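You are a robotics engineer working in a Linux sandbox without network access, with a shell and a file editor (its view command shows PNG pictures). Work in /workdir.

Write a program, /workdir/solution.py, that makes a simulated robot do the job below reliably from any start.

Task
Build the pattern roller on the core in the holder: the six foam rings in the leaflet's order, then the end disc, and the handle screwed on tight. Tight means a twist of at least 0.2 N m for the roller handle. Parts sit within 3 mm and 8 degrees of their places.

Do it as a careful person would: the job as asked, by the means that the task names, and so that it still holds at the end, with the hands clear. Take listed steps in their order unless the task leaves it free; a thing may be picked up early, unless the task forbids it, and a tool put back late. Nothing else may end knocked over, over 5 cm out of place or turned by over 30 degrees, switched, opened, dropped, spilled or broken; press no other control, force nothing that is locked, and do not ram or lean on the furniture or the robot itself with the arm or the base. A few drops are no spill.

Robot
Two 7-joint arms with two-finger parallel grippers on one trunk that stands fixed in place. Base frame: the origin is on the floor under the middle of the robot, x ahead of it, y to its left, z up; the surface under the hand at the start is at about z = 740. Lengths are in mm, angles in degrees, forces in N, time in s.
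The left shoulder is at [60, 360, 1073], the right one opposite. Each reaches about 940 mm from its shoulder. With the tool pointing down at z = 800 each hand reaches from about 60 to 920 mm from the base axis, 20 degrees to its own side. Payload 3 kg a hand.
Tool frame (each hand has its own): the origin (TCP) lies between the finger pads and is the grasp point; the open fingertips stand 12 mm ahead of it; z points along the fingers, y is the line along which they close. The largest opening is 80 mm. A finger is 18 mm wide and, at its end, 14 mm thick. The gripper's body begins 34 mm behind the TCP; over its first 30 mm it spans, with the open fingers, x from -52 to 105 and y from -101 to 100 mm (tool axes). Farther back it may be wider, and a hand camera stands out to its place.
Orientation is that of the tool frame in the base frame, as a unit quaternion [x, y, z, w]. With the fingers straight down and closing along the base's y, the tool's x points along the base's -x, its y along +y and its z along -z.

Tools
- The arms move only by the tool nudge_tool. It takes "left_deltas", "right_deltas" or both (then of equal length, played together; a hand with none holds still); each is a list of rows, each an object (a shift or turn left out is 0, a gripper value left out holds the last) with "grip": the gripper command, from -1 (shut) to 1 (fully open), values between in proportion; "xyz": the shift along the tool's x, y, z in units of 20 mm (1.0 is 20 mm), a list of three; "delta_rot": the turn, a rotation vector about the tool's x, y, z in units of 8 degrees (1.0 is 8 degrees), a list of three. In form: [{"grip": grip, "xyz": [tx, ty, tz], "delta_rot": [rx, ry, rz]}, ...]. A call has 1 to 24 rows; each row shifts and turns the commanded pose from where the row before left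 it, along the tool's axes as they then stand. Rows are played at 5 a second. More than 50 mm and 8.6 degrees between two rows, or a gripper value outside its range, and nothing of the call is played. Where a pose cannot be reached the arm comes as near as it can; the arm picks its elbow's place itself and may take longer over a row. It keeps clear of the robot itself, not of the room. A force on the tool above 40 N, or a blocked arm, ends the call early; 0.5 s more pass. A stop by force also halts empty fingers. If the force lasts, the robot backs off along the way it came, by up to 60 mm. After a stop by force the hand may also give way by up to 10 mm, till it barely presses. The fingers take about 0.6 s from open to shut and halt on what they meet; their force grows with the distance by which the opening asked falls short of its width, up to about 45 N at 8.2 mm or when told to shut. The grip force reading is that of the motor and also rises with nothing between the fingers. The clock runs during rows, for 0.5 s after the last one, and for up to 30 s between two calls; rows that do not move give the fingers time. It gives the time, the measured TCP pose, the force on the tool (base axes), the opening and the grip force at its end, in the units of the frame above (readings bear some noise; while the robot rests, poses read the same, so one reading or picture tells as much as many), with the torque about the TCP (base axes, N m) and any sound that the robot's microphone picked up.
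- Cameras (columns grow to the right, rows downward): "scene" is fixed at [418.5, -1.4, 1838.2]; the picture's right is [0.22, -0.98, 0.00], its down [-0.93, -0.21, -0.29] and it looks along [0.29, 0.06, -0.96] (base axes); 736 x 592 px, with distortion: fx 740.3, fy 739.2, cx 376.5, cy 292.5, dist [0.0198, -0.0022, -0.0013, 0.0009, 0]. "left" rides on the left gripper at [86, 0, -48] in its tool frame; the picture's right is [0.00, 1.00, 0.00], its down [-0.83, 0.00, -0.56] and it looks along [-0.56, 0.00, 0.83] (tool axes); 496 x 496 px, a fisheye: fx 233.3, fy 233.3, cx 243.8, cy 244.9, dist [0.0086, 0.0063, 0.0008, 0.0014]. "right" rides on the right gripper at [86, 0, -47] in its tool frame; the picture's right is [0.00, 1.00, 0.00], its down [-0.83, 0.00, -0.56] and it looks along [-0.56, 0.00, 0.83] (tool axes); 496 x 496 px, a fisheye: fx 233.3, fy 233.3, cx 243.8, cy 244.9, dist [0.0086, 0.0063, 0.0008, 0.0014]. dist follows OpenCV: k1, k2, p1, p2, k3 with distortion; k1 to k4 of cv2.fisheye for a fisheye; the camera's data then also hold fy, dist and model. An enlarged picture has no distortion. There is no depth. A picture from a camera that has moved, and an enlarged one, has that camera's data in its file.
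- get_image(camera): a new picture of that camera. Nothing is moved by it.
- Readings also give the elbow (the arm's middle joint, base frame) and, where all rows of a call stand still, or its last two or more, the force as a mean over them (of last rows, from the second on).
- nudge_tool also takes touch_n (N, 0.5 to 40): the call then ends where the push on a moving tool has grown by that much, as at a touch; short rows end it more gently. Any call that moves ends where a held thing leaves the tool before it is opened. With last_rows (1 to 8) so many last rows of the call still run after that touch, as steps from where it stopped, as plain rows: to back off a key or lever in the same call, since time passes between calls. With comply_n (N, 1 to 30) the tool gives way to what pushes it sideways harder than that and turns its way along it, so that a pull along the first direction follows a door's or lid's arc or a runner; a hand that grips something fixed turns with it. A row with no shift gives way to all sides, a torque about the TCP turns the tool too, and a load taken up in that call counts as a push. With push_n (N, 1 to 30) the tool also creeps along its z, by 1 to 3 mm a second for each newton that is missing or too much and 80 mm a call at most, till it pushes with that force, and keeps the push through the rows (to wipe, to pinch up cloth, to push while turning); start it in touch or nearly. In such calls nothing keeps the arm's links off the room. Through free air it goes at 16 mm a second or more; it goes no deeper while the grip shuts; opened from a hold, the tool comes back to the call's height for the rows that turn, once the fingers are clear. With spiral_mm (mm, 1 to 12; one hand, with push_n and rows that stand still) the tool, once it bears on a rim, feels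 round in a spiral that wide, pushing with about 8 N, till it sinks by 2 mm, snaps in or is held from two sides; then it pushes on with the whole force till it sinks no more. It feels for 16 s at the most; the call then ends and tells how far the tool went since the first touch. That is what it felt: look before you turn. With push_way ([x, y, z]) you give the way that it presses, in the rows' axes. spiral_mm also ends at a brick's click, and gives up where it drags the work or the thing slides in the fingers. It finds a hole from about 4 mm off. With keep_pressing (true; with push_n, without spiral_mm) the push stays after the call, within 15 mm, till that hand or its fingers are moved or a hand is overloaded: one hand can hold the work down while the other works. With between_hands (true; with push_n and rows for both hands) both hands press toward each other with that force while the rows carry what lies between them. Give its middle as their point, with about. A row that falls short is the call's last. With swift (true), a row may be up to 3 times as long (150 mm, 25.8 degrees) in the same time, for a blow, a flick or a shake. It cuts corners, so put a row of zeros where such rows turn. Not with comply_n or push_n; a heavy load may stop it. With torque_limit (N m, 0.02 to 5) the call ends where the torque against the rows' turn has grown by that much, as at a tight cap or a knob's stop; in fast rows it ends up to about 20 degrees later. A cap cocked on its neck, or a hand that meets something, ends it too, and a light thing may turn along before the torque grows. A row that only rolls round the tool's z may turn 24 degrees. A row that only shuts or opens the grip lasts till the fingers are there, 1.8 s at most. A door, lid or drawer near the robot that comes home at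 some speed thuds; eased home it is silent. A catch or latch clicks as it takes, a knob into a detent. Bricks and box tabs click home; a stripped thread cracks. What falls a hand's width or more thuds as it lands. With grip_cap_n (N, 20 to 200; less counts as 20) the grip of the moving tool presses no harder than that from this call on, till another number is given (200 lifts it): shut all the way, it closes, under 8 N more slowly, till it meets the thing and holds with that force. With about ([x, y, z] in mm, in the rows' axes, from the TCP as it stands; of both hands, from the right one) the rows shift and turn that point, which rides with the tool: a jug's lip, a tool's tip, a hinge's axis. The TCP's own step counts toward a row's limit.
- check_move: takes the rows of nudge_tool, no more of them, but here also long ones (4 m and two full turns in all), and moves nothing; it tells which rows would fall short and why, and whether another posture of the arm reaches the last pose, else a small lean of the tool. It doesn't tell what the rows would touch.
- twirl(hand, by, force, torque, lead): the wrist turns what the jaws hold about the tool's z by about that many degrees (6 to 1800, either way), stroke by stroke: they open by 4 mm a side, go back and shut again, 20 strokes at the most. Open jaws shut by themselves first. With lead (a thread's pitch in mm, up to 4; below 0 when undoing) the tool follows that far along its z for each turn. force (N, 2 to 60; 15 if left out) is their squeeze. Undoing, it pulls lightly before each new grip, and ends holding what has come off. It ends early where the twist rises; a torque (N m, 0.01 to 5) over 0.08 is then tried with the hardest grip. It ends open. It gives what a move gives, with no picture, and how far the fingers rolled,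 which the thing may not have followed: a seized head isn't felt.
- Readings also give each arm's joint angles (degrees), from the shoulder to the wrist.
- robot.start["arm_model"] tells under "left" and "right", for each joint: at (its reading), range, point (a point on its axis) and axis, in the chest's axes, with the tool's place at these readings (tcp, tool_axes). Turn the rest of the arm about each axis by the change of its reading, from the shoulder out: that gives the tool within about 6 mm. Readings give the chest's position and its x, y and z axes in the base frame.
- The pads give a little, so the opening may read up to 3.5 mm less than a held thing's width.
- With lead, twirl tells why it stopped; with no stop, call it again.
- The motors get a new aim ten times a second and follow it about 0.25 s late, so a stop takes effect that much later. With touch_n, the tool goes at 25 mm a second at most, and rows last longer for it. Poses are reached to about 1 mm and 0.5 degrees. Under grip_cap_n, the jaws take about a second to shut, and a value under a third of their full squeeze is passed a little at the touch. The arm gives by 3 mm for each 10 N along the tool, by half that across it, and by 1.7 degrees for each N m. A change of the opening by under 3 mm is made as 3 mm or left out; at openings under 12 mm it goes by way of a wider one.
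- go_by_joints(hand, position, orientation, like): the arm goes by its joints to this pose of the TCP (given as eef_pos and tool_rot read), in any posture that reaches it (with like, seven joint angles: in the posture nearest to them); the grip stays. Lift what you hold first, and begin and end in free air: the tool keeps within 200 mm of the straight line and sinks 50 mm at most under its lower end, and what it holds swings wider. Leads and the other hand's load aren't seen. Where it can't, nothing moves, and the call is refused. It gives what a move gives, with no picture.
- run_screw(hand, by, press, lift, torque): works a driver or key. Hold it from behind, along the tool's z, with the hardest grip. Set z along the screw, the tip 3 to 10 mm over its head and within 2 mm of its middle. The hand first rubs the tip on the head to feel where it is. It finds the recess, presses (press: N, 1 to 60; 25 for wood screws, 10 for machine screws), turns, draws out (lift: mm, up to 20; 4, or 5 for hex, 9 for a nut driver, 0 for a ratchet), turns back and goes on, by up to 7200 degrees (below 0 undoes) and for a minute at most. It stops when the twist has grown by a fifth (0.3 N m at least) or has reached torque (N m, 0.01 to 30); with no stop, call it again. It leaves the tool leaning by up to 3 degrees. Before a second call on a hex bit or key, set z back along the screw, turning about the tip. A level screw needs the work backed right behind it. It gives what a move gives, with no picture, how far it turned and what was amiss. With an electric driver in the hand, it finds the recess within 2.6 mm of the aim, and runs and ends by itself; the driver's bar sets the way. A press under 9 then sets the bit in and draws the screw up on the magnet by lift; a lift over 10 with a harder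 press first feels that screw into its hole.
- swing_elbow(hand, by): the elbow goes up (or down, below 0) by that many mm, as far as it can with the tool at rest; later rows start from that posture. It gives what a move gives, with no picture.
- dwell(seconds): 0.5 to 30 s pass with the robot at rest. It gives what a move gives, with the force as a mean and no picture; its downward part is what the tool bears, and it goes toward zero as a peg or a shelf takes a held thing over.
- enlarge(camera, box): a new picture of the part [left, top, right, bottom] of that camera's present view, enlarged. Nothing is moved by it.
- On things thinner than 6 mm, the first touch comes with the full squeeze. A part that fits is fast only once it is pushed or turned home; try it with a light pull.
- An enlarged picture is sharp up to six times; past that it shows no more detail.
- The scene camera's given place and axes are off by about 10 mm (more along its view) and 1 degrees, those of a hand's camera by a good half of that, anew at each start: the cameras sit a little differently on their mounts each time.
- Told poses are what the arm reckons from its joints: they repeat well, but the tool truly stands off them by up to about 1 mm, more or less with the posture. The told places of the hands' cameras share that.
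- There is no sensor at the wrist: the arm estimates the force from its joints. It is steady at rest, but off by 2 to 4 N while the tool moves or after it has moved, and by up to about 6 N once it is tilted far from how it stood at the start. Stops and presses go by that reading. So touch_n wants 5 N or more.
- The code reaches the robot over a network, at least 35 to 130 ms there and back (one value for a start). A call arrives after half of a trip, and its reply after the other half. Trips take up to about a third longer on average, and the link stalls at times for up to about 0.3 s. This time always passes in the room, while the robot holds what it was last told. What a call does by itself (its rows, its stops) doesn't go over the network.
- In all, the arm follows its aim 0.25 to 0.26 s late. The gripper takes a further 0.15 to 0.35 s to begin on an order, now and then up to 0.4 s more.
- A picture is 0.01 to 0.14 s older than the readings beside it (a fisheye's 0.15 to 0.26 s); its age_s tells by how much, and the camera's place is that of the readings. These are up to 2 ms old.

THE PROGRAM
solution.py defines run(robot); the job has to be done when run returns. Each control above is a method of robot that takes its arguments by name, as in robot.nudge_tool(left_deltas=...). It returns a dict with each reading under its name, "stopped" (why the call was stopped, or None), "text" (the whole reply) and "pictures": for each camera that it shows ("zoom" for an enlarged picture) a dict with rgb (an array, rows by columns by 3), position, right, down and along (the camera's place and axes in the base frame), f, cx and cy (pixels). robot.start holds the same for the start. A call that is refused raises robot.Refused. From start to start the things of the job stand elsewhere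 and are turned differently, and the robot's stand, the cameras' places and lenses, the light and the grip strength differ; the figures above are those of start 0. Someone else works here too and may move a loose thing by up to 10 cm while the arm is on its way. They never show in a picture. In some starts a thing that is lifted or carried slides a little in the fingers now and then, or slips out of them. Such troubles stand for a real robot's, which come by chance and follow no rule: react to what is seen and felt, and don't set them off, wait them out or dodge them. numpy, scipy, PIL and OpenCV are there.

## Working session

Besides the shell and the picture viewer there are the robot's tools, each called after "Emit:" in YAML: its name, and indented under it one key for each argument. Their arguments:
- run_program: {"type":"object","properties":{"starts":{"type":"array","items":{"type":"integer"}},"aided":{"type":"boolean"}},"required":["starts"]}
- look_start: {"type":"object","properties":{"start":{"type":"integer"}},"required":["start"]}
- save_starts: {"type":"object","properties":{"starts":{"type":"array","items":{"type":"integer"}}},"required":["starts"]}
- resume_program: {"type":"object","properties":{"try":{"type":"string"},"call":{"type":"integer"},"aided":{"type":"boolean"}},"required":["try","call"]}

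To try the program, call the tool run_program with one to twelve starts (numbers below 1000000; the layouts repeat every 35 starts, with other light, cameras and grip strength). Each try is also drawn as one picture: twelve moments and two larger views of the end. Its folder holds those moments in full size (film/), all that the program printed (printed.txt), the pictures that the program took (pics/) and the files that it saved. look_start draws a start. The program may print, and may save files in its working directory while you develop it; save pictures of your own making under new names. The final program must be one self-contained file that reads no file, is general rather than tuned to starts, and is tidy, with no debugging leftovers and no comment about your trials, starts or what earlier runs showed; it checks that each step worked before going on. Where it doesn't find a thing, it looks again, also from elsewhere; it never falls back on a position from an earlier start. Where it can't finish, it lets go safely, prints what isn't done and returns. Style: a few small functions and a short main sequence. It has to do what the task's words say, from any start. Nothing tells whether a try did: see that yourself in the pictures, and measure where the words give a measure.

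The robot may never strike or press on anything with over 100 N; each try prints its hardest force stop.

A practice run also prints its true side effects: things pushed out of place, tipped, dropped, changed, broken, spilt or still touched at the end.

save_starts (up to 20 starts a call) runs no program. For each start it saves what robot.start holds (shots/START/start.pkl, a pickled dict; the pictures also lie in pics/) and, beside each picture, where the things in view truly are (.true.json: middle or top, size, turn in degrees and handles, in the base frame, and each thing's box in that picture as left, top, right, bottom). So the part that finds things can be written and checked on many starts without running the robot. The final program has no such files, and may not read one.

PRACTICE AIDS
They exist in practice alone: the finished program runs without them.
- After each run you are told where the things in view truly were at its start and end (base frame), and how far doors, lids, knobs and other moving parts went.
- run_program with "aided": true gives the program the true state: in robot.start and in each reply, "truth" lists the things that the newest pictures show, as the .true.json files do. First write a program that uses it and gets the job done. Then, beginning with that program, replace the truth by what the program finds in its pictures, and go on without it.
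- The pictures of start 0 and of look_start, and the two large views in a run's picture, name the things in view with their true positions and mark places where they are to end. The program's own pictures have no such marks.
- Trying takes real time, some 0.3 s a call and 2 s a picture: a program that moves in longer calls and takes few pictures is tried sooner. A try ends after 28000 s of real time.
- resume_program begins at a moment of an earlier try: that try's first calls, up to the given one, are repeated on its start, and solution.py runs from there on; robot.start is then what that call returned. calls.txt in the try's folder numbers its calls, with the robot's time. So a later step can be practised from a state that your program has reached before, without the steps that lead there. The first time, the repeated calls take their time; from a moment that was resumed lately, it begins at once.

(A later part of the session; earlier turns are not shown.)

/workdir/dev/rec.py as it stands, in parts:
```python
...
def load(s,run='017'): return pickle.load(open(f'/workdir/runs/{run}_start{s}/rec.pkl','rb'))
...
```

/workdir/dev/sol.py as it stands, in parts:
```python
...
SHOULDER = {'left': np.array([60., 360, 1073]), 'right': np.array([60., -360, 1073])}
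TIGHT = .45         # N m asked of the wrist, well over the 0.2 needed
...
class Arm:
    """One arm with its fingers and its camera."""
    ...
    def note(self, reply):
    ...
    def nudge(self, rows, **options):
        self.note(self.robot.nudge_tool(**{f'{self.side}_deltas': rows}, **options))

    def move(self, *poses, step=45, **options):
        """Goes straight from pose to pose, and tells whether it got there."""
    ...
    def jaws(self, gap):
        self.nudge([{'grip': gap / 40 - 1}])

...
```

```bash
cd /workdir; sed -n 420,710p dev/sol.py
```

```text
        if arm.travel(np.r_[core[:2], 1020, yaw, 0, 0]):
            picture, across = arm.look(core[:3] + 150 * UP, 70), frame(arm.pose)[:2, 1]
            plate, _ = fit(picture, PLATE, core, (4, 4, 0, 3, 0, 0))
            shaft, support = fit(picture, SHAFT, plate, (3, 3, 0, 0, 0, 0))
            if support > .2:
                shifts.append([*2 * across * (across @ (shaft - core)[:2]), 0, plate[3] - core[3], 0, 0])
    arm.go_to_lookout()
    return core + np.mean(shifts, axis=0) if len(shifts) == 4 else None


def nearest_arm(arms, pose):
    return min(arms, key=lambda arm: np.linalg.norm(pose[:3] - SHOULDER[arm.side]))


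def plain_end_first(picture, pose):
    """Turns a lying handle's pose round if the end that faces the camera shows it to be wrong."""
    toward = unit(picture['position'] - pose[:3]) @ frame(pose)[:, 2]
    middle, around = (np.median(sample(picture, logged(picture), placed(
        prism(12, radius, 35 * np.sign(toward)), pose)[None]).mean(-1)) for radius in (1.5, 8))
    hole = around - middle > .15
    wrong = abs(toward) > .4 and hole == (toward > 0)
    return pose + [0, 0, 0, 180 * wrong, 0, 0]


def identify(arm, part, point):
    """The pose of the part that fits best to a blob of its colour, and how well."""
    picture = arm.look(point, 70)
    lying = [(13, yaw, -90) for yaw in (-45, 45)] if part is HANDLE else []
    fits = []
    for height, yaw, pitch in [(part.height / 2, 0, 0), *lying]:
        ray = picture['position'] - point
        guess = np.r_[point + ray * (TABLE + height - point[2]) / ray[2], yaw, pitch, 0]
        fits.append(fit(picture, part.shape, guess, (5, 5, 0, 30, 0, 0)))
    pose, support = max(fits, key=lambda found: found[1])
    return plain_end_first(picture, pose) if pose[4] else pose, support


def free_spots(bare):
    """Places with bare table all around, those between the arms first."""
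    clear = CELL * ndimage.distance_transform_edt(ndimage.uniform_filter(1. * bare, 6) > .5)
    spots = GRID[::14, ::14][clear[::14, ::14] > 85]
    return sorted(spots, key=lambda spot: np.hypot(spot[0] - 480, spot[1]))[:8]


def seated(arm, core, part):
    """Whether the near side of the part's place on the core shows the part's colour."""
    picture, above_middle = arm.look(at_height(core, part.seat), 60), 22 if part is HANDLE else 0
    place = np.r_[core[:2], part.seat, bearing(picture['position'] - core[:3]), 0, 0]
    patch = box([part.width / 2 - 1], range(-6, 7), above_middle + np.arange(-2, 3))
    return colour_maps(picture, placed(patch, place)[None])[part.colour].mean() > .6


def survey(arms, core, part):
    """Finds the part, what else stands about, and free places. Gives None once it is seated."""
    things, bare = [], False
    for number in range(len(LOOKOUTS)):
        fits = []
        for arm in arms:
            arm.go_to_lookout(number)
        for arm in arms:
            if seated(arm, core, part):
                return None
            picture = arm.look()
            bare = bare | colour_maps(picture, GRID)['teal']
            for colour, point in blobs(picture, core):
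                things.append([*point[:2], TABLE + 3, 34 if colour == 'wood' else 28])
                if colour == part.colour:
                    fits.append(identify(arm, part, point))
        pose, support = max(fits, key=lambda found: found[1], default=(None, 0))
        if support > .65:
            for arm in arms:
                arm.go_to_lookout()
            others = [thing for thing in things if np.linalg.norm(thing[:2] - pose[:2]) > 35]
            leaflet = placed_balls(LEAFLET, leaflet_pose(bare))
            return Scene(pose, np.vstack([leaflet, *others]), free_spots(bare))
    raise Stuck(f'the {part.name} was not found')


# ---------------------------------------------------------------- planning

Plan = namedtuple('Plan', 'room arm pick put goal')
LEANS = (0, -10, 10, -20, 20, -28, 30, 40, 48)
ENOUGH = 8          # mm of room that a move should have


def opening(part):
    return part.width + 20


def clearance(boxes, origins, axes, obstacles):
    """For each placing of the rounded boxes, their distance from the obstacles and the table."""
    middles, halves, radii = boxes[:, :3], boxes[:, 3:6], boxes[:, 6]
    local = np.float32((obstacles[:, :3] - origins[:, None]) @ axes)
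    beside = np.min([(np.linalg.norm(np.maximum(abs(local - middle) - half, 0), axis=-1)
                      - obstacles[:, 3]).min(1) - radius
                     for middle, half, radius in zip(middles, halves, radii)], axis=0)
    lowest = origins[:, 2] + (axes[:, 2] @ middles.T - abs(axes[:, 2]) @ halves.T - radii).min(1)
    return beside, lowest - TABLE


def room(arm, poses, gap, obstacles):
    """How many mm the arm has to spare at each pose, as to its reach and to things in the way."""
    mirror = np.array([1, np.sign(SHOULDER[arm.side][1]), 1])
    reach, _, wrist, *joint_axes = posture(arm.side, poses)
    from_other_hand = np.linalg.norm(poses[:, :2] - arm.lookout()[:2] * [1, -1], axis=1) - 260
    rooms = np.min([np.where(reach < 0, -np.inf, ENOUGH + reach), from_other_hand], axis=0).clip(max=22)
    near = rooms > 0
    if near.any():
        obstacles = obstacles[cdist(obstacles[:, :2], poses[near, :2]).min(1) < 330]
        fingers = np.array([(0, side * (gap / 2 + 7), 11, 9, 7, 21, 0) for side in (-1, 1)])
        for boxes, origins, axes in ((np.vstack([HAND, fingers]), poses[:, :3], frame(poses)),
                                     (WRIST, wrist, joint_axes[0]), (FOREARM, wrist, joint_axes[1])):
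            beside, above = clearance(boxes, origins[near], axes[near] * mirror, obstacles)
            rooms[near] = np.min([rooms[near], beside, np.where(above < 1, -np.inf, np.inf)], axis=0)
    return np.where(near, rooms, -np.inf)


def hands_at(point, yaws, leans, rolls=(0,)):
    """Hand poses whose pads are at the point, or as much higher as keeps them off the table."""
    hands = np.c_[np.tile(point, (len(yaws) * len(leans) * len(rolls), 1)), box(yaws, leans, rolls)]
    axes = frame(hands)
    hands[:, 2] = np.maximum(hands[:, 2], TABLE + 2 + 9 * (abs(axes[:, 2, 0]) + axes[:, 2, 2]))
    hands[:, :3] += 3 * axes[..., 2]
    return hands[abs(hands[:, 3]) < 240]


def grips(part, pose, exact=True):
    """Hand poses that take the part: exactly, or well enough to move it elsewhere on the table."""
    yaws, heights = np.arange(-240, 240, 10), [22 if part is HANDLE else 0]
    if pose[4]:
        yaws = pose[3] + np.arange(-540, 540, 180)
        if not exact:
            yaws, heights = np.r_[yaws, yaws - 25, yaws + 25], [-22, 0, 22]
    return np.vstack([hands_at(pose[:3] + height * frame(pose)[:, 2], yaws, LEANS) for height in heights])


def hooks(part, pose):
    """Hand poses with the tip of one wide open finger just over the part's hole."""
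    hands = hands_at(pose[:3] + (part.height / 2 + 5) * UP, range(-240, 240, 6), range(-35, 51, 5), (-5, 0, 5))
    return np.vstack([hands + np.c_[44 * side * frame(hands)[..., 1], 0 * hands[:, 3:]] for side in (-1, 1)])


def awkwardness(arm, hands):
    as_it_stands = np.linalg.norm((hands - arm.pose)[:, 3:], axis=1) < 5
    return .15 * abs(hands[:, 4]) + .02 * abs(hands[:, 3]) + RANDOM.random(len(hands)) - 5 * as_it_stands


def best_plan(arms, pose, picks, gap, at_pick, goals, at_put):
    """The pick and the goal that leave the most room, with the hand as upright as may be."""
    options = [(spare - cost, spare, cost, arm, pick) for arm in arms for spare, cost, pick
               in zip(room(arm, picks, gap, at_pick), awkwardness(arm, picks), picks)]
    best, best_value = Plan(-np.inf, *[None] * 4), -np.inf
    for value, spare, cost, arm, pick in sorted(options, key=lambda option: -option[0]):
        if value <= best_value + 3 or spare < -15:
            break
        puts = moved_with(pick, pose, goals)
        rooms = np.minimum(spare, room(arm, puts, gap, at_put))
        values = rooms - cost - .01 * abs(puts[:, 3])
        if values[index := values.argmax()] > best_value:
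            best, best_value = Plan(rooms[index], arm, pick, puts[index], goals[index]), values[index]
    return best


def choose(arms, core, part, scene):
    """Plans the part's next move: on to the core, the handle upright first. Where that is too tight,
    it is carried into the open, or else drawn toward it."""
    def on_table(height, pitch):
        return np.array([[*spot[:2], TABLE + height, yaw, pitch, 0] for spot in scene.spots
                         for yaw in range(-540, 540, 30) if not pitch or 60 < yaw % 360 < 300])

    pose, picks, gap = scene.pose, grips(part, scene.pose), opening(part)
    around = np.vstack([scene.obstacles, core_body(core, part.seat - part.height / 2)])
    if pose[4]:
        picks = picks[(picks[:, 4] <= -20) & (np.cos(np.radians(picks[:, 3] - pose[3])) > 0)]
        plans = [best_plan(arms, pose, picks, gap, around, on_table(35, 0), around)]
    else:
        goals = np.array([[*core[:2], 986 if part is HANDLE else max(part.seat, 925), core[3] + twist, 0, 0]
                          for twist in range(-720, 720, 30 if part is HANDLE else 90)])
        picks = picks[picks[:, 4] == 0] if part is HANDLE else picks
        plans = [best_plan(arms, pose, picks, gap, around, goals, scene.obstacles)]
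    if plans[-1].room < ENOUGH:
        plans.append(best_plan(arms, pose, grips(part, pose, exact=False), gap, around,
                               on_table(pose[2] - TABLE, pose[4]), around))
    if plans[-1].room < ENOUGH > plans[0].room and part is not HANDLE:
        picks = hooks(part, pose)
        for arm in arms:
            rooms = room(arm, picks, 80, around)
            index = np.argmax(rooms - awkwardness(arm, picks) / 2)
            plans.append(Plan(rooms[index], arm, picks[index], None, None))
    plan = max(plans, key=lambda plan: min(plan.room, ENOUGH))
    if plan.room < -10:
        raise Stuck(f'the {part.name} cannot be reached')
    return plan


# ---------------------------------------------------------------- handling

def approach(arms, core, part, scene):
    """Goes over the part and plans anew from a close look. Gives None if it is no longer there."""
    plan = choose(arms, core, part, scene)
    if not plan.arm.travel(plan.pick + HOVER):
        return None
    picture = plan.arm.look(scene.pose, 70)
    pose, support = fit(picture, part.shape, scene.pose, (6, 6, 0, 15, 0, 0))
    if support < .6:
        return None
    pose = plain_end_first(picture, pose) if pose[4] else pose
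    arm, plan = plan.arm, choose(arms, core, part, scene._replace(pose=pose))
    if plan.arm is not arm:
        arm.go_to_lookout()
    close_by = np.linalg.norm(plan.arm.pose - plan.pick - HOVER) < 25
    plan.arm.jaws(80 if plan.put is None else opening(part))
    return plan if (plan.arm.feel if close_by else plan.arm.travel)(plan.pick + HOVER) else None


def draw_out(arm, pick):
    """Sets one fingertip in the part's hole and pulls the part along by closing the jaws."""
    arm.feel(pick - HOVER / 6)
    if abs(arm.pose[2] - pick[2]) < 8:
        arm.jaws(24)


def thread_on(arm, put):
    """Lowers a part over the core. Where it sticks, the hand twists a little and feels around."""
    for twist in (0, 4, -4, 8, -8):
        turned = put + [0, 0, 0, twist, 0, 0]
        if arm.feel(at_height(turned, arm.pose[2] + 1), turned, force=15):
            return True
        arm.nudge([{}], push_n=10, spiral_mm=5, push_way=list(frame(arm.pose)[2] @ -TO_TOOL))
        if arm.pose[2] < put[2] + 3:
            return True
    return False


def screw_tight(arm, core):
    """Turns the handle down its thread until the wrist feels it to be tight."""
    arm.jaws(opening(HANDLE))
    if arm.travel(np.r_[core[:2], HANDLE.seat + 28, 0, 0, 0]):
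        for _ in range(4):
            arm.note(arm.robot.twirl(hand=arm.side, by=1800, force=20, torque=TIGHT, lead=1.5))
            if 'rose to the torque' in (arm.stopped or ''):
                return
    raise Stuck('the handle does not get tight')


def carry(part, plan):
    """Takes the part to the plan's goal, or puts it back if it will not go there."""
    arm = plan.arm
    if not arm.feel(plan.pick):
        return
    arm.jaws(0)
    if arm.holds(part):
        there = arm.travel(plan.put + HOVER)
        if plan.goal[2] < 900:
            there = there and arm.feel(plan.put - HOVER / 30) | (arm.pose[2] < plan.put[2] + 12)
        else:
            there = there and thread_on(arm, plan.put)
        if not there and arm.holds(part):
            arm.travel(plan.pick)
    arm.jaws(opening(part))


def install(arms, core, part):
    for _ in range(TRIES):
        scene = survey(arms, core, part)
        if scene is None:
            return
        plan = approach(arms, core, part, scene)
        if plan and plan.put is None:
            draw_out(plan.arm, plan.pick)
        elif plan:
            carry(part, plan)
    raise Stuck(f'the {part.name} would not go on')


def run(robot):
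    arms = [Arm(robot, side) for side in SHOULDER]
    for arm in arms:
        arm.calibrate()
    core = find_core(arms)
    for arm in arms:
        arm.aim_camera(core)
    for part in (*RINGS, DISC, HANDLE):
        install(arms, core, part)
    screw_tight(nearest_arm(arms, core), core)
    for arm in arms:
        arm.go_to_lookout()
```

```bash
cd /workdir; cat dev/h_log.py; cat dev/build.sh dev/brief.sh; cat dev/t_plan.py; cat dev/fits.py; ls runs | tail -5
```

```text
# ---- logging harness
import builtins, pickle, time, traceback
np.set_printoptions(suppress=True,precision=1,linewidth=200)
TRUE={}; CLOCK=[0]; SAVED=[]; VERB=1
NAMES={'red':'dotted','orange':'barred','yellow':'starred','green':'chequered','blue':'speckled','purple':'diamond','end':'disc','handle':'handle','core':'core'}
def tru(name):
    for k,t in TRUE.items():
        if NAMES[name.split()[0]] in k: return t
def err(name,pose):
    t=tru(name)
    if t is None: return '?'
    m=90 if name!='handle' else 360 if pose[4] else 60
    return np.r_[pose[:3]-t['centre'],(pose[3]+180*bool(pose[4])-t['yaw']+m/2)%m-m/2]
LOG=open('log.txt','w')
def log(*a): builtins.print('%4.0f'%CLOCK[0],*a,file=LOG,flush=True)
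REPLIES=[]
def swivel(side,reply):
    S=SHOULDER[side]; E=np.array(reply[side+'_elbow']); R=Rotation.from_quat(reply[side+'_tool_rot']).as_matrix()
    W=np.array(reply[side+'_eef_pos'])-207*R[:,2]; line=unit(W-S); up=unit(UP-line*line[2]); lat=np.cross(up,line)*np.sign(S[1])
    return np.degrees(np.arctan2((E-S)@lat,(E-S)@up))
class Spy:
    def __init__(s,r):
        s.r=r; s.start=r.start; s.Refused=r.Refused; s.see(r.start)
    def see(s,reply):
        for t in reply.get('truth') or []: TRUE[t['name']]=t
        CLOCK[0]=reply.get('clock',CLOCK[0])
    def __getattr__(s,n):
        def f(**k):
            reply=getattr(s.r,n)(**k); s.see(reply)
            for side in SHOULDER:
                if side+'_elbow' in reply and (k.get('hand')==side or side+'_deltas' in k):
                    sw=swivel(side,reply); REPLIES.append((CLOCK[0],n,side,{a:b for a,b in k.items() if 'deltas' not in a},len(k.get(side+'_deltas',[])),sw,{a:b for a,b in reply.items() if a.startswith(side) or a in('text','stopped')}))
                    if 'leant' in reply['text']: log('   LEANT',[l for l in reply['text'].split('\n') if 'leant' in l])
            if reply.get('stopped') or n=='twirl' or 'spiral_mm' in k:
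                side=k.get('hand') or ('left' if 'left_deltas' in k else 'right')
                log('   ',n,side,{a:b for a,b in k.items() if 'deltas' not in a and a not in('hand','push_way')},'->',(reply['stopped'] or '').replace('the force on the tool changed by as much as was asked','TOUCH').split('; the commanded')[0].split('hand): ')[-1][:100],np.array(reply[side+'_eef_pos']),'F',np.array(reply[side+'_contact_force']))
                if 'spiral_mm' in k or n=='twirl': log('      ',[l for l in reply['text'].split('\n') if 'since the first' in l or 'rolled' in l or 'strokes' in l])
            return reply
        return f
def wrap(name,after):
    f=globals()[name]
    def g(*a,**k):
        r=f(*a,**k); after(r,*a,**k); return r
    globals()[name]=g
LAST=[]
def _fit(r,picture,shape,pose,spread): LAST.append((r,picture,shape,pose,spread,__import__('sys')._getframe(2).f_code.co_name,dict(TRUE),CLOCK[0]))
wrap('fit',_fit)
wrap('find_core',lambda r,arms:log('core',r,'err',err('core',r)[[0,1,3]] if tru('core') else '?','supports',[round(float(l[0][1]),2) for l in LAST],'cam',[a.camera_shift for a in arms]))
wrap('identify',lambda r,arm,part,point:r[1]>.5 and log('  identify',part.name,arm.side[0],r[0][[0,1,3,4]],'sup %.2f'%r[1],'err',err(part.name,r[0])))
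def _seated(r,arm,core,part):
    t=tru(part.name)
    if r or t and abs(t['centre'][2]-part.seat)<3: log('  seated',part.name,arm.side[0],r,'true z',t and t['centre'][2])
wrap('seated',_seated)
def fmt(p): return None if p is None else '%s room %.0f pick %s put %s'%(p.arm.side[0],p.room,p.pick.round().astype(int).tolist(),None if p.put is None else p.put.round().astype(int).tolist())
wrap('choose',lambda r,arms,core,part,scene:log('  plan',fmt(r)))
def _app(r,arms,core,part,scene):
    (pose,sup),pic=LAST[-1][:2]
    log('  approach',part.name,'ok' if r else 'FAILED','sup %.2f'%sup,'err',err(part.name,pose))
wrap('approach',_app)
wrap('thread_on',lambda r,arm,put:log('  thread_on',r,arm.pose-put,'gap',arm.gap))
wrap('draw_out',lambda r,arm,pick:log('  draw_out',arm.pose-pick,'gap',arm.gap))
_run=run
def run(robot):
    t=time.time()
    try: _run(Spy(robot))
    except Exception: log(traceback.format_exc()); builtins.print(traceback.format_exc()[-300:])
    pickle.dump(REPLIES,open('replies.pkl','wb')); log('swivel range',*[(s,np.round([f([r[5] for r in REPLIES if r[2]==s]) for f in (min,max)])) for s in SHOULDER])
    pickle.dump(LAST,open('fits.pkl','wb'))
    log('real %.0f s'%(time.time()-t))
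#!/bin/bash
# build.sh [harness ...]: solution.py = dev/sol.py + harnesses
cd /workdir; cat dev/sol.py "$@" > solution.py; python3 -c "import ast;ast.parse(open('solution.py').read())"
#!/bin/bash
# brief.sh run [pattern]: the unusual lines of a log
for r in "$@"; do echo "== $r"; grep -v "seated .* True\|identify\|thread_on True\|approach .* ok\|plan . room \(1[0-9]\|2[0-9]\) .*put \[" /workdir/runs/$r/log.txt | cut -c1-200; done
import sys,time,os; sys.path.insert(0,'dev')
from rec import *
from truth import *
from sol import *
from t_survey import calibrate, NAME
class R: pass
def layouts():
    if os.path.exists('tmp/layouts.pkl'): return pickle.load(open('tmp/layouts.pkl','rb'))
    out=[]
    for s in range(35):
        st=start(s); T=truth(s); get=lambda n:([t for k,t in T.items() if n in k]+[None])[0]
        pics=[calibrate(st['pictures'][c],np.array(st[c+'_eef_pos']),Rotation.from_quat(st[c+'_tool_rot']).as_matrix())[0] for c in ('left','right')]
        bare=np.any([colour_maps(p,GRID)['teal'] for p in pics],0)
        core=np.r_[get('core')['centre'][:2],740,0,0,0] if get('core') else np.array([660.,0,740,0,0,0])
        P=[np.r_[get(n)['centre'],get(n)['yaw'],0,0] for n in [*NAME.values(),'disc']]
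        h=get('handle'); P.append(np.r_[h['centre'],(h['yaw']+360)%360-180,-90,0])
        out.append((core,leaflet_pose(bare),bare,P))
    pickle.dump(out,open('tmp/layouts.pkl','wb')); return out
r=R(); r.start=start(0); arms=[Arm(r,s) for s in SHOULDER]
PARTS=[*RINGS,DISC,HANDLE]
def sim(core,L,bare,P,k,pose):
    part=PARTS[k]; o=[]
    for rnd in range(5):
        ob=np.vstack([placed_balls(LEAFLET,L)]+[[*p[:2],743,34 if j>5 else 28] for j,p in enumerate(P) if j>k])
        b=bare.copy()
        for p in P[:k]: b|=np.linalg.norm(GRID[...,:2]-p[:2],axis=-1)<45
        try: plan=choose(arms,core,part,Scene(pose,ob,free_spots(b)))
        except Stuck: return o+['STUCK'],-99
        if plan.put is None:
            o.append((plan.arm.side[0],round(plan.room),int(plan.pick[3]),int(plan.pick[4]),int(plan.pick[5]),'hook')); pose=pose.copy(); pose[:2]+=28*unit(plan.pick[:2]-pose[:2]); continue
        o.append((plan.arm.side[0],round(plan.room),int(plan.pick[3]),int(plan.pick[4]),'>',int(plan.put[3]),'core' if plan.goal[2]>900 else 'tab'))
        if plan.goal[2]>900: return o,min(a[1] for a in o)
        pose=plan.goal.copy(); pose[3]=(pose[3]+180)%360-180
    return o+['LOOP'],-99
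if __name__=='__main__':
    t0=time.time()
    for s,(core,L,bare,P) in enumerate(layouts()):
        if sys.argv[1:] and str(s) not in sys.argv[1:]: continue
        for k in range(8):
            t=time.time(); o,m=sim(core,L,bare,P,k,P[k])
            if m<10 or len(o)>1+(k==7) or time.time()-t>8: print(s,PARTS[k].name,'core',core[:2],'at',P[k][[0,1,3]],*[' '.join(map(str,a)) if isinstance(a,tuple) else a for a in o],'%.0fs'%(time.time()-t),sep=' | ',flush=True)
    print(time.time()-t0)
import sys,pickle; sys.path.insert(0,'dev')
from sol import *
from rec import sheet
def drawn(rec,k=1):
    (pose,sup),pic,shape=rec[:3]; im=np.ascontiguousarray(pic['rgb']).copy()
    eye=(pic['position']-pose[:3])@frame(pose)
    for c,_ in shape:
        for u,v in project(pic,placed(outline(c,eye)[0],pose)): cv2.circle(im,(int(u*16),int(v*16)),14,(255,255,255),-1,cv2.LINE_AA,4)
    return im
def fits(run): return pickle.load(open(f'runs/{run}/fits.pkl','rb'))
021_start2
022_start2
023_start2
024_start12
024_start29
```

View /workdir/start0/pics/000_scene.png

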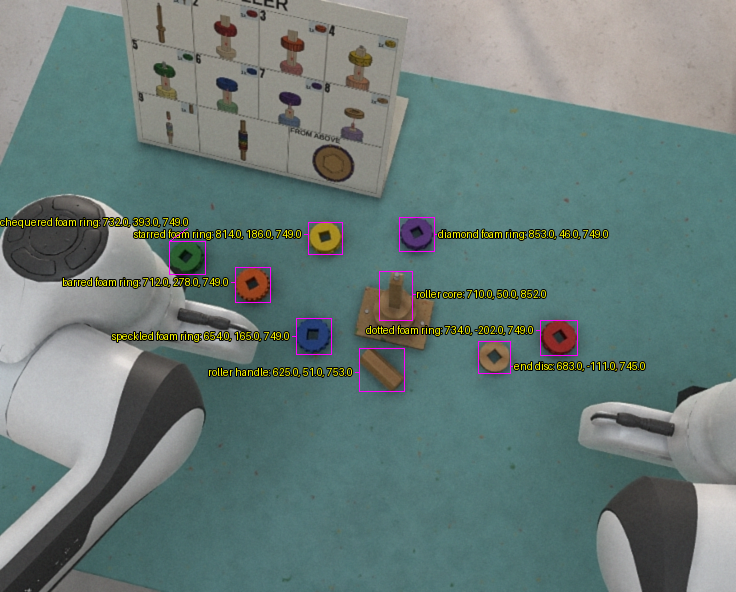

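```bash
cd /workdir; tail -32 runs/024_start12/calls.txt | cut -c1-170; tail -25 runs/024_start12/log.txt | cut -c1-260; ls runs/024_start12; cat runs/024_start12/printed.txt | tail
```

```text
403 682.8 s get_image
404 683.0 s enlarge
405 685.6 s nudge_tool
406 689.1 s go_by_joints
407 698.7 s nudge_tool
408 698.8 s get_image
409 698.9 s enlarge
410 700.3 s nudge_tool
411 701.3 s nudge_tool
412 704.5 s nudge_tool
413 706.4 s nudge_tool
414 708.9 s nudge_tool
415 711.4 s go_by_joints
416 712.8 s nudge_tool
417 716.3 s nudge_tool
418 717.5 s nudge_tool
419 719.0 s nudge_tool
420 721.9 s go_by_joints
421 723.2 s nudge_tool
422 724.4 s nudge_tool
423 724.5 s get_image
424 724.6 s enlarge
425 725.9 s nudge_tool
426 727.1 s nudge_tool
427 730.0 s go_by_joints
428 733.9 s nudge_tool
429 798.6 s twirl
430 843.6 s twirl
431 845.0 s nudge_tool
432 847.9 s go_by_joints
433 849.1 s nudge_tool
434 850.4 s nudge_tool
 524   plan l room 19 pick [654, 178, 756, -26, 0, 0] put [523, -21, 756, 5, 0, 0]
 544   approach handle FAILED sup 0.47 err [-31.5  -0.7   0.    0.7]
 550   identify handle l [745.6 186.2 180.  -90. ] sup 1.00 err [-3.4 -4.8  0.   1. ]
 550   plan l room 9 pick [769, 187, 756, 25, 20, 0] put [506, -21, 756, -5, 20, 0]
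 569   plan l room 13 pick [772, 192, 756, 26, 20, 0] put [506, -21, 756, -5, 20, 0]
 572   approach handle ok sup 1.00 err [0.  0.7 0.  1.7]
 606   identify handle l [471.  -19.5  -6.  -90. ] sup 1.00 err [ -6.   -3.5   0.  180. ]
 606   identify handle r [476.8 -16.   -5.9 -90. ] sup 1.00 err [  -0.2   -0.     0.  -179.9]
 606   plan r room 22 pick [493, -22, 756, -6, 10, 0] put [374, 69, 756, 90, 10, 0]
 625   plan r room 22 pick [500, -18, 756, 174, -20, 0] put [377, 46, 798, 0, 70, 0]
 646   approach handle ok sup 1.00 err [  -0.     0.1    0.  -179.9]
 672     nudge_tool right {'touch_n': 8} -> TOUCH [376.7  46.6 802.5] F [-2.1 -2.1  0.3]
 681   identify handle l [369.2  45.1   0.7   0. ] sup 1.00 err [-4.8 -0.9  0.  -0.3]
 681   identify handle r [374.3  46.6  -0.    0. ] sup 1.00 err [ 0.3  0.6  0.  -1. ]
 681   plan l room 13 pick [369, 45, 800, 10, 0, 0] put [710, 99, 1011, 8, 0, 0]
 699   plan l room 13 pick [374, 47, 800, 10, 0, 0] put [710, 99, 1011, 10, 0, 0]
 701   approach handle ok sup 1.00 err [-0.3  0.5  0.  -2.3]
 716   thread_on True [ 0.5  0.  -0.7 -0.   0.1  0.1] gap 29.0
 724   seated handle l True true z 986.0
 799     twirl left {'by': 1800, 'force': 20, 'torque': 0.45, 'lead': 1.5} ->  [ 710.2   99.8 1006.2] F [ 1.1 -1.4 -0.3]
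 799        ['fingers rolled: 1130.0', 'strokes: 7']
 844     twirl left {'by': 1800, 'force': 20, 'torque': 0.45, 'lead': 1.5} -> the twist at the wrist rose to the torque asked for [ 709.2   99.9 1006.3] F [ 0.2 -0.6  1.1]
 844        ['fingers rolled: 370.0', 'strokes: 5']
 850 swivel range ('left', array([-2., 24.])) ('right', array([-1.,  3.]))
 850 real 577 s
calls.txt
film
film.png
fits.pkl
log.txt
pics
printed.txt
replies.pkl
solution.py
```

View /workdir/tmp/a.png

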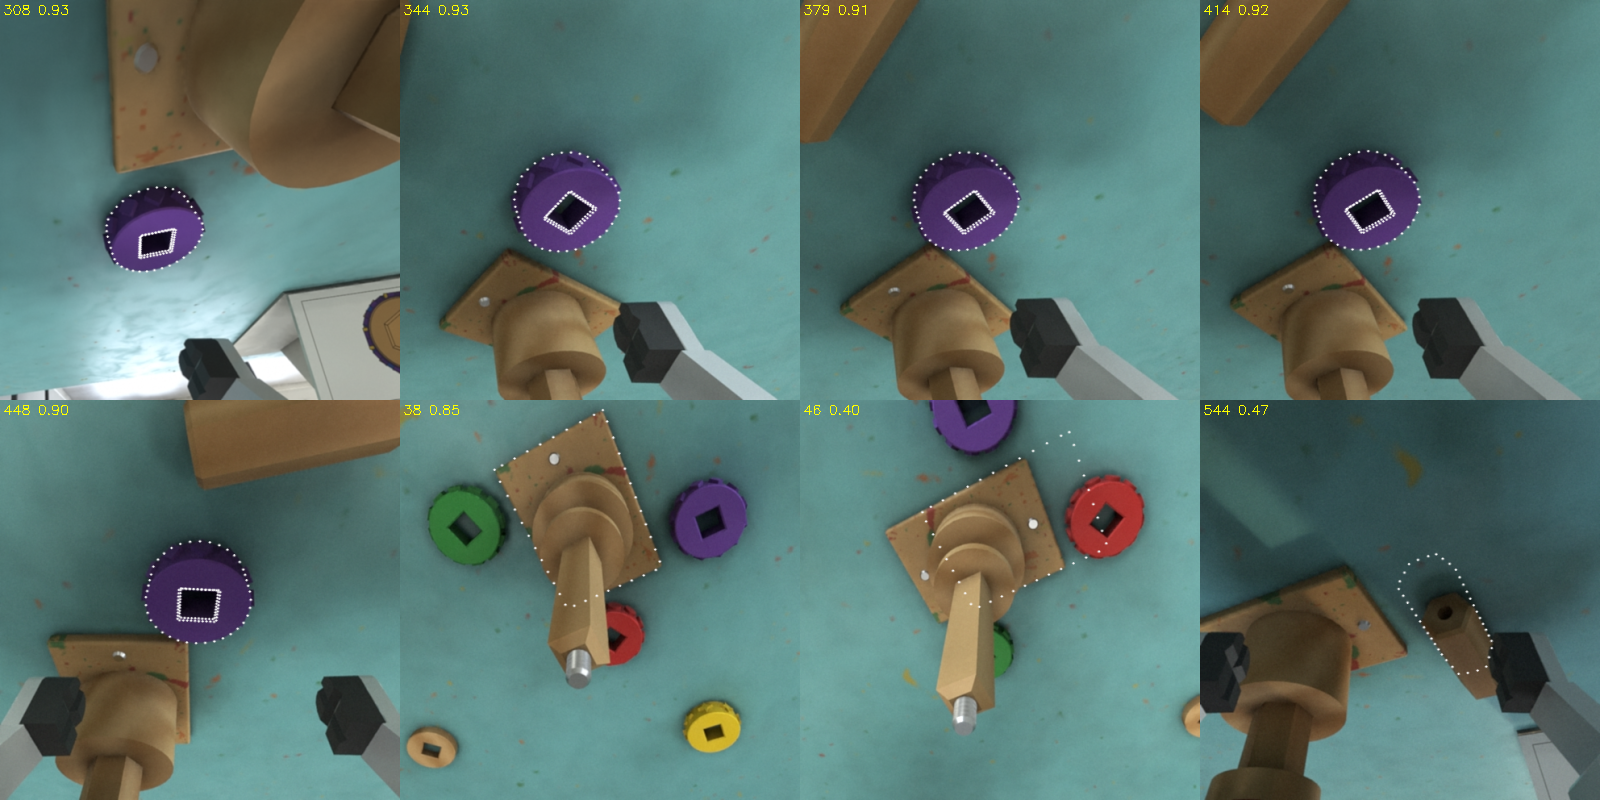

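```bash
cd /workdir; cat > dev/h_tight.py <<'EOF'

np.set_printoptions(suppress=True,precision=2,linewidth=200)
def run(robot):
    arms=[Arm(robot,s) for s in SHOULDER]; arm=arms[0]
    def H():
        r=robot.get_image(camera='right')
        t=[t for t in r['truth'] if 'handle' in t['name']]
        return (t[0]['centre'][2],t[0]['yaw']) if t else None
    print('start',H())
    for _ in range(4):
        r=robot.twirl(hand='left',by=1800,force=20,torque=TIGHT,lead=1.5); arm.note(r)
        print(r['stopped'],H(),arm.pose,arm.gap)
        if r['stopped']: print(r['text'][:900]); break
    print([t for t in robot.get_image(camera='right')['truth'] if 'handle' in t['name']])
    r=robot.dwell(seconds=1); print('open',r['left_ft_torque'])
    arm.jaws(0); r=robot.dwell(seconds=1); arm.note(r); print('shut',r['left_ft_torque'],arm.gap,H(),arm.pose[3])
    for k in range(30):
        r0=robot.nudge_tool(left_deltas=[{'delta_rot':[0,0,(1 if k<10 else 2)/8]},{},{}]); r=robot.dwell(seconds=.6); arm.note(r)
        print(k,'%.1f'%arm.pose[3],r['left_ft_torque'][2],'%.1f'%arm.gap,H(),r0['stopped'] or '',[l for l in (r0['text']+r['text']).split('\n') if 'sound' in l or 'crack' in l])
EOF
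dev/build.sh dev/h_tight.py
```

```text
(no output)
```

Emit:
resume_program:
  try: "024_start12"
  call: 428
  aided: true

```text
start 12: the program ran to its end; ended at 927 s after 100 calls; force stops 0; side effects: pr handle is still touched; picture: runs/025_start12/film.png
truly, at the start (base frame, mm): dotted foam ring middle [518.0, -213.0, 749.0], turned -169.0 degrees; barred foam ring middle [667.0, 262.0, 749.0], turned 48.0 degrees; starred foam ring middle [782.0, 248.0, 749.0], turned -65.0 degrees; chequered foam ring middle [796.0, 81.0, 749.0], turned -92.0 degrees; speckled foam ring middle [570.0, 257.0, 749.0], turned -41.0 degrees; diamond foam ring middle [747.0, -186.0, 749.0], turned 101.0 degrees; end disc middle [598.0, 91.0, 745.0], turned 152.0 degrees; roller handle middle [680.0, 182.0, 753.0], turned 0.0 degrees; roller core middle [710.0, 100.0, 852.0], turned -90.0 degrees
truly, at the end (base frame, mm): dotted foam ring middle [709.0, 99.0, 837.0], turned 0.0 degrees; barred foam ring middle [709.0, 99.0, 855.0], turned 90.0 degrees; starred foam ring middle [709.0, 99.0, 873.0], turned -90.0 degrees; chequered foam ring middle [709.0, 99.0, 891.0], turned -91.0 degrees; speckled foam ring middle [708.0, 98.0, 909.0], turned -91.0 degrees; diamond foam ring middle [708.0, 98.0, 927.0], turned -92.0 degrees; end disc middle [708.0, 98.0, 941.0], turned 177.0 degrees; roller handle middle [707.0, 97.0, 981.0], turned -31.0 degrees; roller core middle [709.0, 99.0, 853.0], turned -90.0 degrees
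start (986.0, 0.0)
None (982.0, -48.0) [ 708.6   101.3  1005.1  -230.31    0.15    0.31] 45.6
the twist at the wrist rose to the torque asked for (981.0, -24.0) [ 708.9   100.8  1004.9   -68.49   -0.57   -0.03] 45.4
clock: 844.2
left_eef_pos: [708.9, 100.8, 1004.9]
left_tool_rot: [0.563, 0.827, -0.003, 0.004]
left_contact_force: [1.1, -0.8, 0.9]
left_mean force: [1.06, -0.91, 0.86]
left_ft_torque: [0.11, 0.16, 0.05]
left_finger_gap: 45.4
left_gripper_force: 0.2
left_joint angles: [10.7, 30.4, 13.8, 86.4, -7.2, 63.7, -42.7]
left_elbow: [280.9, 298.1, 1305.0]
right_eef_pos: [450.3, -399.9, 1160.3]
right_tool_rot: [-0.334, 0.927, 0.059, 0.162]
right_contact_force: [1.8, -1.0, -1.0]
right_mean force: [1.72, -1.01, -0.98]
right_ft_torque: [0.08, 0.05, 0.19]
right_finger_gap: 80.0
right_gripper_force: 0.0
right_joint angles: [-11.4, -38.1, -0.6, 145.1, 17.3, 61.6, -58.3]
right_elbow: [-67.7, -335.1, 1373.0]
chest position: [-0.0, 0.0, 1073.0]
chest axes: [[1.0, 0.0, 0.0], [0.0, 1.0, 0.0], [0.0, 0.0, 1.0]]
fingers rolled: 364.0
strokes: 5
stopped: the twist at the wrist rose to the torque asked for
[{'name': 'roller handle', 'centre': [710.0, 100.0, 981.0], 'size': [26.0, 30.0, 70.0], 'yaw': -24.0, 'tilt': 0, 'foot_top_z': [946.0, 1016.0]}]
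open [0.12, 0.14, 0.06]
shut [0.13, 0.13, 0.06] 28.4 (981.0, -24.0) -68.49189178958957
0 -69.2 0.05 28.4 (981.0, -25.0)  []
1 -70.3 0.06 28.4 (981.0, -26.0)  []
2 -71.3 0.05 28.4 (981.0, -27.0)  []
3 -72.2 0.18 28.4 (981.0, -28.0)  []
4 -72.8 0.25 28.4 (981.0, -29.0)  []
5 -73.9 0.32 28.4 (981.0, -30.0)  []
6 -74.8 0.33 28.4 (981.0, -30.0)  []
7 -75.8 0.32 28.4 (981.0, -31.0)  []
8 -76.9 0.31 28.4 (981.0, -31.0)  []
9 -78.0 0.31 28.6 (981.0, -32.0)  []
10 -79.9 0.38 28.8 (981.0, -32.0)  []
11 -81.9 0.36 28.8 (981.0, -33.0)  []
12 -83.7 0.37 29.2 (981.0, -33.0)  []
13 -85.9 0.38 29.2 (981.0, -34.0)  []
14 -87.9 0.35 29.2 (981.0, -34.0)  []
15 -89.8 0.3 29.4 (981.0, -34.0)  []
16 -91.9 0.28 29.6 (981.0, -34.0)  []
17 -93.8 0.28 29.6 (981.0, -34.0)  []
18 -96.2 0.24 29.6 (981.0, -35.0)  []
19 -97.8 0.23 29.6 (981.0, -35.0)  []
20 -99.8 0.33 29.4 (981.0, -35.0)  []
21 -101.8 0.22 29.2 (981.0, -35.0)  []
22 -104.0 0.24 29.2 (981.0, -35.0)  []
23 -106.1 0.22 28.8 (981.0, -34.0)  []
24 -108.0 0.18 28.8 (981.0, -34.0)  []
25 -110.0 0.09 28.4 (981.0, -34.0)  []
26 -112.2 0.06 27.8 (981.0, -34.0)  []
27 -114.1 -0.01 27.4 (981.0, -33.0)  []
28 -116.5 -0.1 26.4 (981.0, -31.0)  []
29 -118.3 0.0 26.0 (981.0, -31.0)  []
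```

```bash
cd /workdir; grep -n "twirl" runs/025_start12/calls.txt; cat > dev/h_tight.py <<'EOF'

np.set_printoptions(suppress=True,precision=2,linewidth=200)
def run(robot):
    arms=[Arm(robot,s) for s in SHOULDER]; arm=arms[0]
    def H():
        r=robot.get_image(camera='right')
        return [(t['name'][7:11],t['centre'],t['yaw'],t['tilt']) for t in r['truth'] if 'roller' in t['name']]
    print('start',H())
    for _ in range(4):
        r=robot.twirl(hand='left',by=1800,force=20,torque=TIGHT,lead=1.5); arm.note(r)
        print(r['stopped'],H(),arm.pose,arm.gap)
        if r['stopped']: break
    arm.jaws(0); r=robot.dwell(seconds=1); arm.note(r); print('shut',r['left_ft_torque'],arm.gap,r['left_gripper_force'],H(),arm.pose[3])
    for k,d in enumerate([-1.5]*14+[1.5]*20):
        r0=robot.nudge_tool(left_deltas=[{'delta_rot':[0,0,d/8]},{},{}]); r=robot.dwell(seconds=.6); arm.note(r)
        print(k,'%.1f'%arm.pose[3],r['left_ft_torque'][2],'%.1f'%arm.gap,[h[2] for h in H()],np.round(r['left_contact_force']),r0['stopped'] or '',*[l for l in (r0['text']+r['text']).split('\n') if 'sound' in l or 'crack' in l])
    arm.jaws(50); print(H())
EOF
dev/build.sh dev/h_tight.py
```

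```text
430:430 799.4 s twirl
432:432 844.2 s twirl
```

Emit:
resume_program:
  try: "024_start12"
  call: 428
  aided: true

```text
start 12: the program ran to its end; ended at 937 s after 112 calls; force stops 0; side effects: none; picture: runs/026_start12/film.png
truly, at the start (base frame, mm): dotted foam ring middle [518.0, -213.0, 749.0], turned -169.0 degrees; barred foam ring middle [667.0, 262.0, 749.0], turned 48.0 degrees; starred foam ring middle [782.0, 248.0, 749.0], turned -65.0 degrees; chequered foam ring middle [796.0, 81.0, 749.0], turned -92.0 degrees; speckled foam ring middle [570.0, 257.0, 749.0], turned -41.0 degrees; diamond foam ring middle [747.0, -186.0, 749.0], turned 101.0 degrees; end disc middle [598.0, 91.0, 745.0], turned 152.0 degrees; roller handle middle [680.0, 182.0, 753.0], turned 0.0 degrees; roller core middle [710.0, 100.0, 852.0], turned -90.0 degrees
truly, at the end (base frame, mm): dotted foam ring middle [710.0, 100.0, 837.0], turned -2.0 degrees; barred foam ring middle [710.0, 100.0, 855.0], turned 87.0 degrees; starred foam ring middle [710.0, 100.0, 873.0], turned -93.0 degrees; chequered foam ring middle [710.0, 100.0, 891.0], turned -93.0 degrees; speckled foam ring middle [710.0, 100.0, 909.0], turned -94.0 degrees; diamond foam ring middle [710.0, 100.0, 927.0], turned -95.0 degrees; end disc middle [710.0, 100.0, 941.0], turned 174.0 degrees; roller handle middle [710.0, 100.0, 981.0], turned -40.0 degrees; roller core middle [710.0, 100.0, 852.0], turned -92.0 degrees
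start [('hand', [710.0, 100.0, 986.0], 0.0, 0), ('core', [710.0, 100.0, 852.0], -90.0, 0)]
None [('hand', [710.0, 100.0, 982.0], -48.0, 0), ('core', [710.0, 100.0, 852.0], -91.0, 0)] [ 708.6   101.2  1004.9  -230.31    0.15    0.31] 45.6
the twist at the wrist rose to the torque asked for [('hand', [710.0, 100.0, 981.0], -30.0, 0), ('core', [710.0, 100.0, 852.0], -90.0, 0)] [ 708.9   100.1  1004.1   -78.56   -0.5     0.11] 45.8
shut [0.12, 0.1, 0.14] 28.8 20.1 [('hand', [709.0, 100.0, 981.0], -30.0, 0), ('core', [710.0, 100.0, 852.0], -90.0, 0)] -78.55511507131679
0 -77.5 0.13 28.8 [-29.0, -89.0] [ 1. -2.  1.] 
1 -75.9 0.09 28.8 [-27.0, -88.0] [ 0. -2.  0.] 
2 -74.5 0.05 28.8 [-27.0, -87.0] [ 2. -2.  1.] 
3 -72.9 0.06 28.8 [-27.0, -87.0] [ 2. -3.  1.] 
4 -71.4 0.05 28.4 [-27.0, -87.0] [ 2. -3.  1.] 
5 -69.9 0.04 28.4 [-27.0, -87.0] [ 1. -1.  2.] 
6 -68.2 0.04 27.8 [-27.0, -87.0] [ 2. -3.  1.] 
7 -66.9 0.06 27.6 [-27.0, -88.0] [ 2. -2.  1.] 
8 -65.5 0.04 27.4 [-27.0, -88.0] [ 1. -1.  0.] 
9 -63.6 0.06 27.0 [-27.0, -88.0] [ 1. -1.  0.] 
10 -62.3 0.11 25.8 [-31.0, -92.0] [ 1. -2.  1.] 
11 -60.9 0.03 25.8 [-30.0, -91.0] [-0. -2. -0.] 
12 -59.2 0.0 25.8 [-28.0, -89.0] [ 0. -1.  0.] 
13 -58.0 -0.03 25.8 [-27.0, -88.0] [ 0. -2.  0.] 
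14 -59.3 0.02 25.8 [-29.0, -90.0] [ 1. -2. -1.] 
15 -60.8 0.02 25.8 [-30.0, -91.0] [ 0. -2. -0.] 
16 -61.8 0.12 25.8 [-31.0, -92.0] [ 2. -2.  0.] 
17 -63.2 0.28 25.8 [-32.0, -93.0] [ 3. -3. -1.] 
18 -64.8 0.36 25.8 [-33.0, -93.0] [ 2. -4. -1.] 
19 -66.1 0.39 26.0 [-34.0, -93.0] [ 2. -4. -0.] 
20 -67.8 0.41 26.2 [-35.0, -93.0] [ 2. -3.  0.] 
21 -68.9 0.46 26.4 [-35.0, -93.0] [ 3. -4.  0.] 
22 -70.6 0.44 26.4 [-36.0, -93.0] [ 2. -3.  0.] 
23 -72.2 0.4 26.8 [-36.0, -93.0] [ 1. -3.  0.] 
24 -73.9 0.43 27.0 [-37.0, -93.0] [ 2. -3. -0.] 
25 -75.0 0.41 27.2 [-37.0, -93.0] [ 3. -2.  0.] 
26 -76.7 0.38 27.4 [-38.0, -93.0] [ 2. -2. -0.] 
27 -78.2 0.38 27.6 [-38.0, -93.0] [ 1. -2. -0.] 
28 -79.6 0.34 27.8 [-39.0, -93.0] [ 0. -3. -0.] 
29 -81.1 0.33 28.0 [-39.0, -93.0] [ 2. -2. -1.] 
30 -82.6 0.32 28.0 [-40.0, -93.0] [ 2. -2. -0.] 
31 -84.0 0.38 28.4 [-40.0, -93.0] [ 2. -2. -1.] 
32 -85.5 0.42 28.4 [-40.0, -93.0] [ 1. -3. -2.] 
33 -87.1 0.39 28.6 [-41.0, -93.0] [ 1. -4. -1.] 
[('hand', [710.0, 100.0, 981.0], -40.0, 0), ('core', [710.0, 100.0, 852.0], -92.0, 0)]
```

```bash
cd /workdir; cat > dev/h_tight.py <<'EOF'

np.set_printoptions(suppress=True,precision=2,linewidth=200)
def run(robot):
    arms=[Arm(robot,s) for s in SHOULDER]; arm=arms[0]
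    def H():
        r=robot.get_image(camera='right'); T={t['name']:t for t in r['truth']}
        return T['roller handle']['yaw'],T['roller core']['yaw']
    arm.note(robot.twirl(hand='left',by=1800,force=20,torque=TIGHT,lead=1.5))
    arm.note(robot.twirl(hand='left',by=200,force=20,torque=TIGHT,lead=1.5))
    for rep in range(6):
        h,c=H(); yaw=(h+30)%60-30+ (OFF if rep else 0)
        if rep==0:
            gaps=[]
            for off in (0,30):
                arm.move(np.r_[arm.pose[:3],yaw+off,0,0]); arm.nudge([{'grip':-1}],grip_cap_n=200); gaps.append(arm.gap); arm.jaws(48)
            OFF=30*int(np.argmin(gaps)); yaw+=OFF; print('gaps',gaps)
        arm.move(np.r_[710,100,arm.pose[2],yaw,0,0]); arm.nudge([{'grip':-1}],grip_cap_n=200)
        r=robot.dwell(seconds=1); arm.note(r); print('shut',r['left_ft_torque'][2],arm.gap,r['left_gripper_force'],H())
        out=[]
        for k in range(14):
            r0=robot.nudge_tool(left_deltas=[{'delta_rot':[0,0,4/8]},{},{}]); r=robot.dwell(seconds=.6); arm.note(r); h,c=H()
            out.append('%d:%.2f/%.0f'%((h-c)%360,r['left_ft_torque'][2],arm.gap))
            for l in (r0['text']+r['text']).split('\n'):
                if 'sound' in l or 'crack' in l: out.append(l)
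            if arm.gap>28.6: break
        print(*out); arm.jaws(50)
EOF
dev/build.sh dev/h_tight.py
```

```text
(no output)
```

Emit:
resume_program:
  try: "024_start12"
  call: 428
  aided: true

```text
start 12: the program ran to its end; ended at 1015 s after 209 calls; force stops 0; side effects: none; picture: runs/027_start12/film.png
truly, at the start (base frame, mm): dotted foam ring middle [518.0, -213.0, 749.0], turned -169.0 degrees; barred foam ring middle [667.0, 262.0, 749.0], turned 48.0 degrees; starred foam ring middle [782.0, 248.0, 749.0], turned -65.0 degrees; chequered foam ring middle [796.0, 81.0, 749.0], turned -92.0 degrees; speckled foam ring middle [570.0, 257.0, 749.0], turned -41.0 degrees; diamond foam ring middle [747.0, -186.0, 749.0], turned 101.0 degrees; end disc middle [598.0, 91.0, 745.0], turned 152.0 degrees; roller handle middle [680.0, 182.0, 753.0], turned 0.0 degrees; roller core middle [710.0, 100.0, 852.0], turned -90.0 degrees
truly, at the end (base frame, mm): dotted foam ring middle [710.0, 100.0, 837.0], turned -3.0 degrees; barred foam ring middle [710.0, 100.0, 855.0], turned 87.0 degrees; starred foam ring middle [710.0, 100.0, 873.0], turned -93.0 degrees; chequered foam ring middle [710.0, 100.0, 891.0], turned -94.0 degrees; speckled foam ring middle [710.0, 100.0, 909.0], turned -95.0 degrees; diamond foam ring middle [710.0, 100.0, 927.0], turned -96.0 degrees; end disc middle [710.0, 100.0, 941.0], turned 172.0 degrees; roller handle middle [710.0, 100.0, 981.0], turned -31.0 degrees; roller core middle [710.0, 100.0, 852.0], turned -93.0 degrees
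gaps [29.6, 25.6]
shut 0.1 25.6 19.8 (112.0, -92.0)
200:0.06/26 196:0.11/26 192:0.10/26 188:0.08/26 184:0.09/26 181:0.10/26 177:0.12/26 173:0.14/26 169:0.11/26 165:0.16/26 161:0.12/26 156:0.04/26 152:0.07/26 148:0.02/26
shut 0.06 25.6 20.1 (56.0, -92.0)
145:0.14/26 142:0.12/26 137:0.12/26 134:0.12/26 130:0.12/26 126:0.00/26 122:0.08/26 118:0.12/26 114:0.07/26 110:0.09/26 106:0.12/26 102:0.14/26 97:0.07/26 93:0.06/26
shut -0.01 25.6 21.0 (0.0, -93.0)
90:0.10/26 86:0.08/26 82:0.11/26 78:0.08/26 74:0.14/26 71:0.24/26 70:0.21/26 69:0.22/27 68:0.34/28 68:0.31/28 68:0.30/29
shut 0.06 25.6 20.5 (-25.0, -93.0)
67:0.37/26 66:0.40/27 66:0.44/28 65:0.49/28 65:0.45/29
shut 0.04 25.6 20.2 (-27.0, -93.0)
65:0.33/26 64:0.38/27 64:0.36/28 63:0.28/28 63:0.25/29 63:0.27/29
shut 0.0 25.6 20.3 (-29.0, -93.0)
62:0.37/26 62:0.38/27 61:0.33/28 61:0.40/28 61:0.34/29
```

```bash
cd /workdir; python3 - <<'EOF'
import pickle
for run in ('023_start2','024_start12','024_start29'):
    R=pickle.load(open(f'runs/{run}/replies.pkl','rb'))
    print(run,[(r[2][0],r[6][r[2]+'_finger_gap'],r[6][r[2]+'_gripper_force']) for r in R if r[6][r[2]+'_gripper_force']>5][::5])
EOF
cat > dev/h_tight.py <<'EOF'

np.set_printoptions(suppress=True,precision=2,linewidth=200)
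def run(robot):
    arms=[Arm(robot,s) for s in SHOULDER]; arm=arms[0]
    def H():
        r=robot.get_image(camera='right'); T={t['name']:t for t in r['truth']}
        return T['roller handle']['yaw'],T['roller core']['yaw']
    arm.note(robot.twirl(hand='left',by=1800,force=20,torque=TIGHT,lead=1.25))
    for tq in (.2,.3,.45,.45,.45,.6,.6,.8,.8,1.2,1.2,2,2):
        r=robot.twirl(hand='left',by=600 if tq==.2 else 120,force=20,torque=tq,lead=1.25); arm.note(r); h,c=H()
        print(tq,(h-c)%360,arm.pose[2],'%.0f'%r['clock'],[l for l in r['text'].split('\n') if not l.startswith(('left','right','chest','clock'))])
EOF
dev/build.sh dev/h_tight.py
```

```text
023_start2 [('r', 52.1, 30.7), ('r', 52.1, 29.5), ('r', 52.1, 29.6), ('r', 52.1, 30.0), ('l', 52.1, 29.8), ('l', 52.1, 30.2), ('r', 52.5, 29.9), ('r', 52.5, 29.2), ('l', 52.1, 29.5), ('l', 52.1, 29.7), ('r', 52.1, 30.2), ('r', 52.1, 30.2), ('l', 45.5, 30.2), ('l', 45.5, 30.1), ('l', 29.0, 30.4), ('l', 29.4, 30.2), ('l', 29.4, 30.2), ('l', 29.4, 29.8)]
024_start12 [('r', 52.2, 20.3), ('l', 52.2, 20.2), ('l', 52.4, 20.0), ('r', 52.4, 20.3), ('r', 52.2, 19.7), ('l', 52.0, 18.7), ('r', 52.2, 19.4), ('l', 46.0, 20.3), ('l', 28.8, 19.4), ('r', 28.8, 20.6), ('l', 29.0, 20.1)]
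024_start29 [('r', 52.4, 29.7), ('l', 52.4, 30.0), ('r', 52.4, 30.4), ('r', 52.0, 29.9), ('l', 52.4, 29.5), ('l', 52.0, 30.4), ('l', 45.9, 30.3), ('l', 29.2, 30.0), ('l', 28.9, 29.8), ('l', 28.9, 29.8), ('l', 28.9, 30.0)]
```

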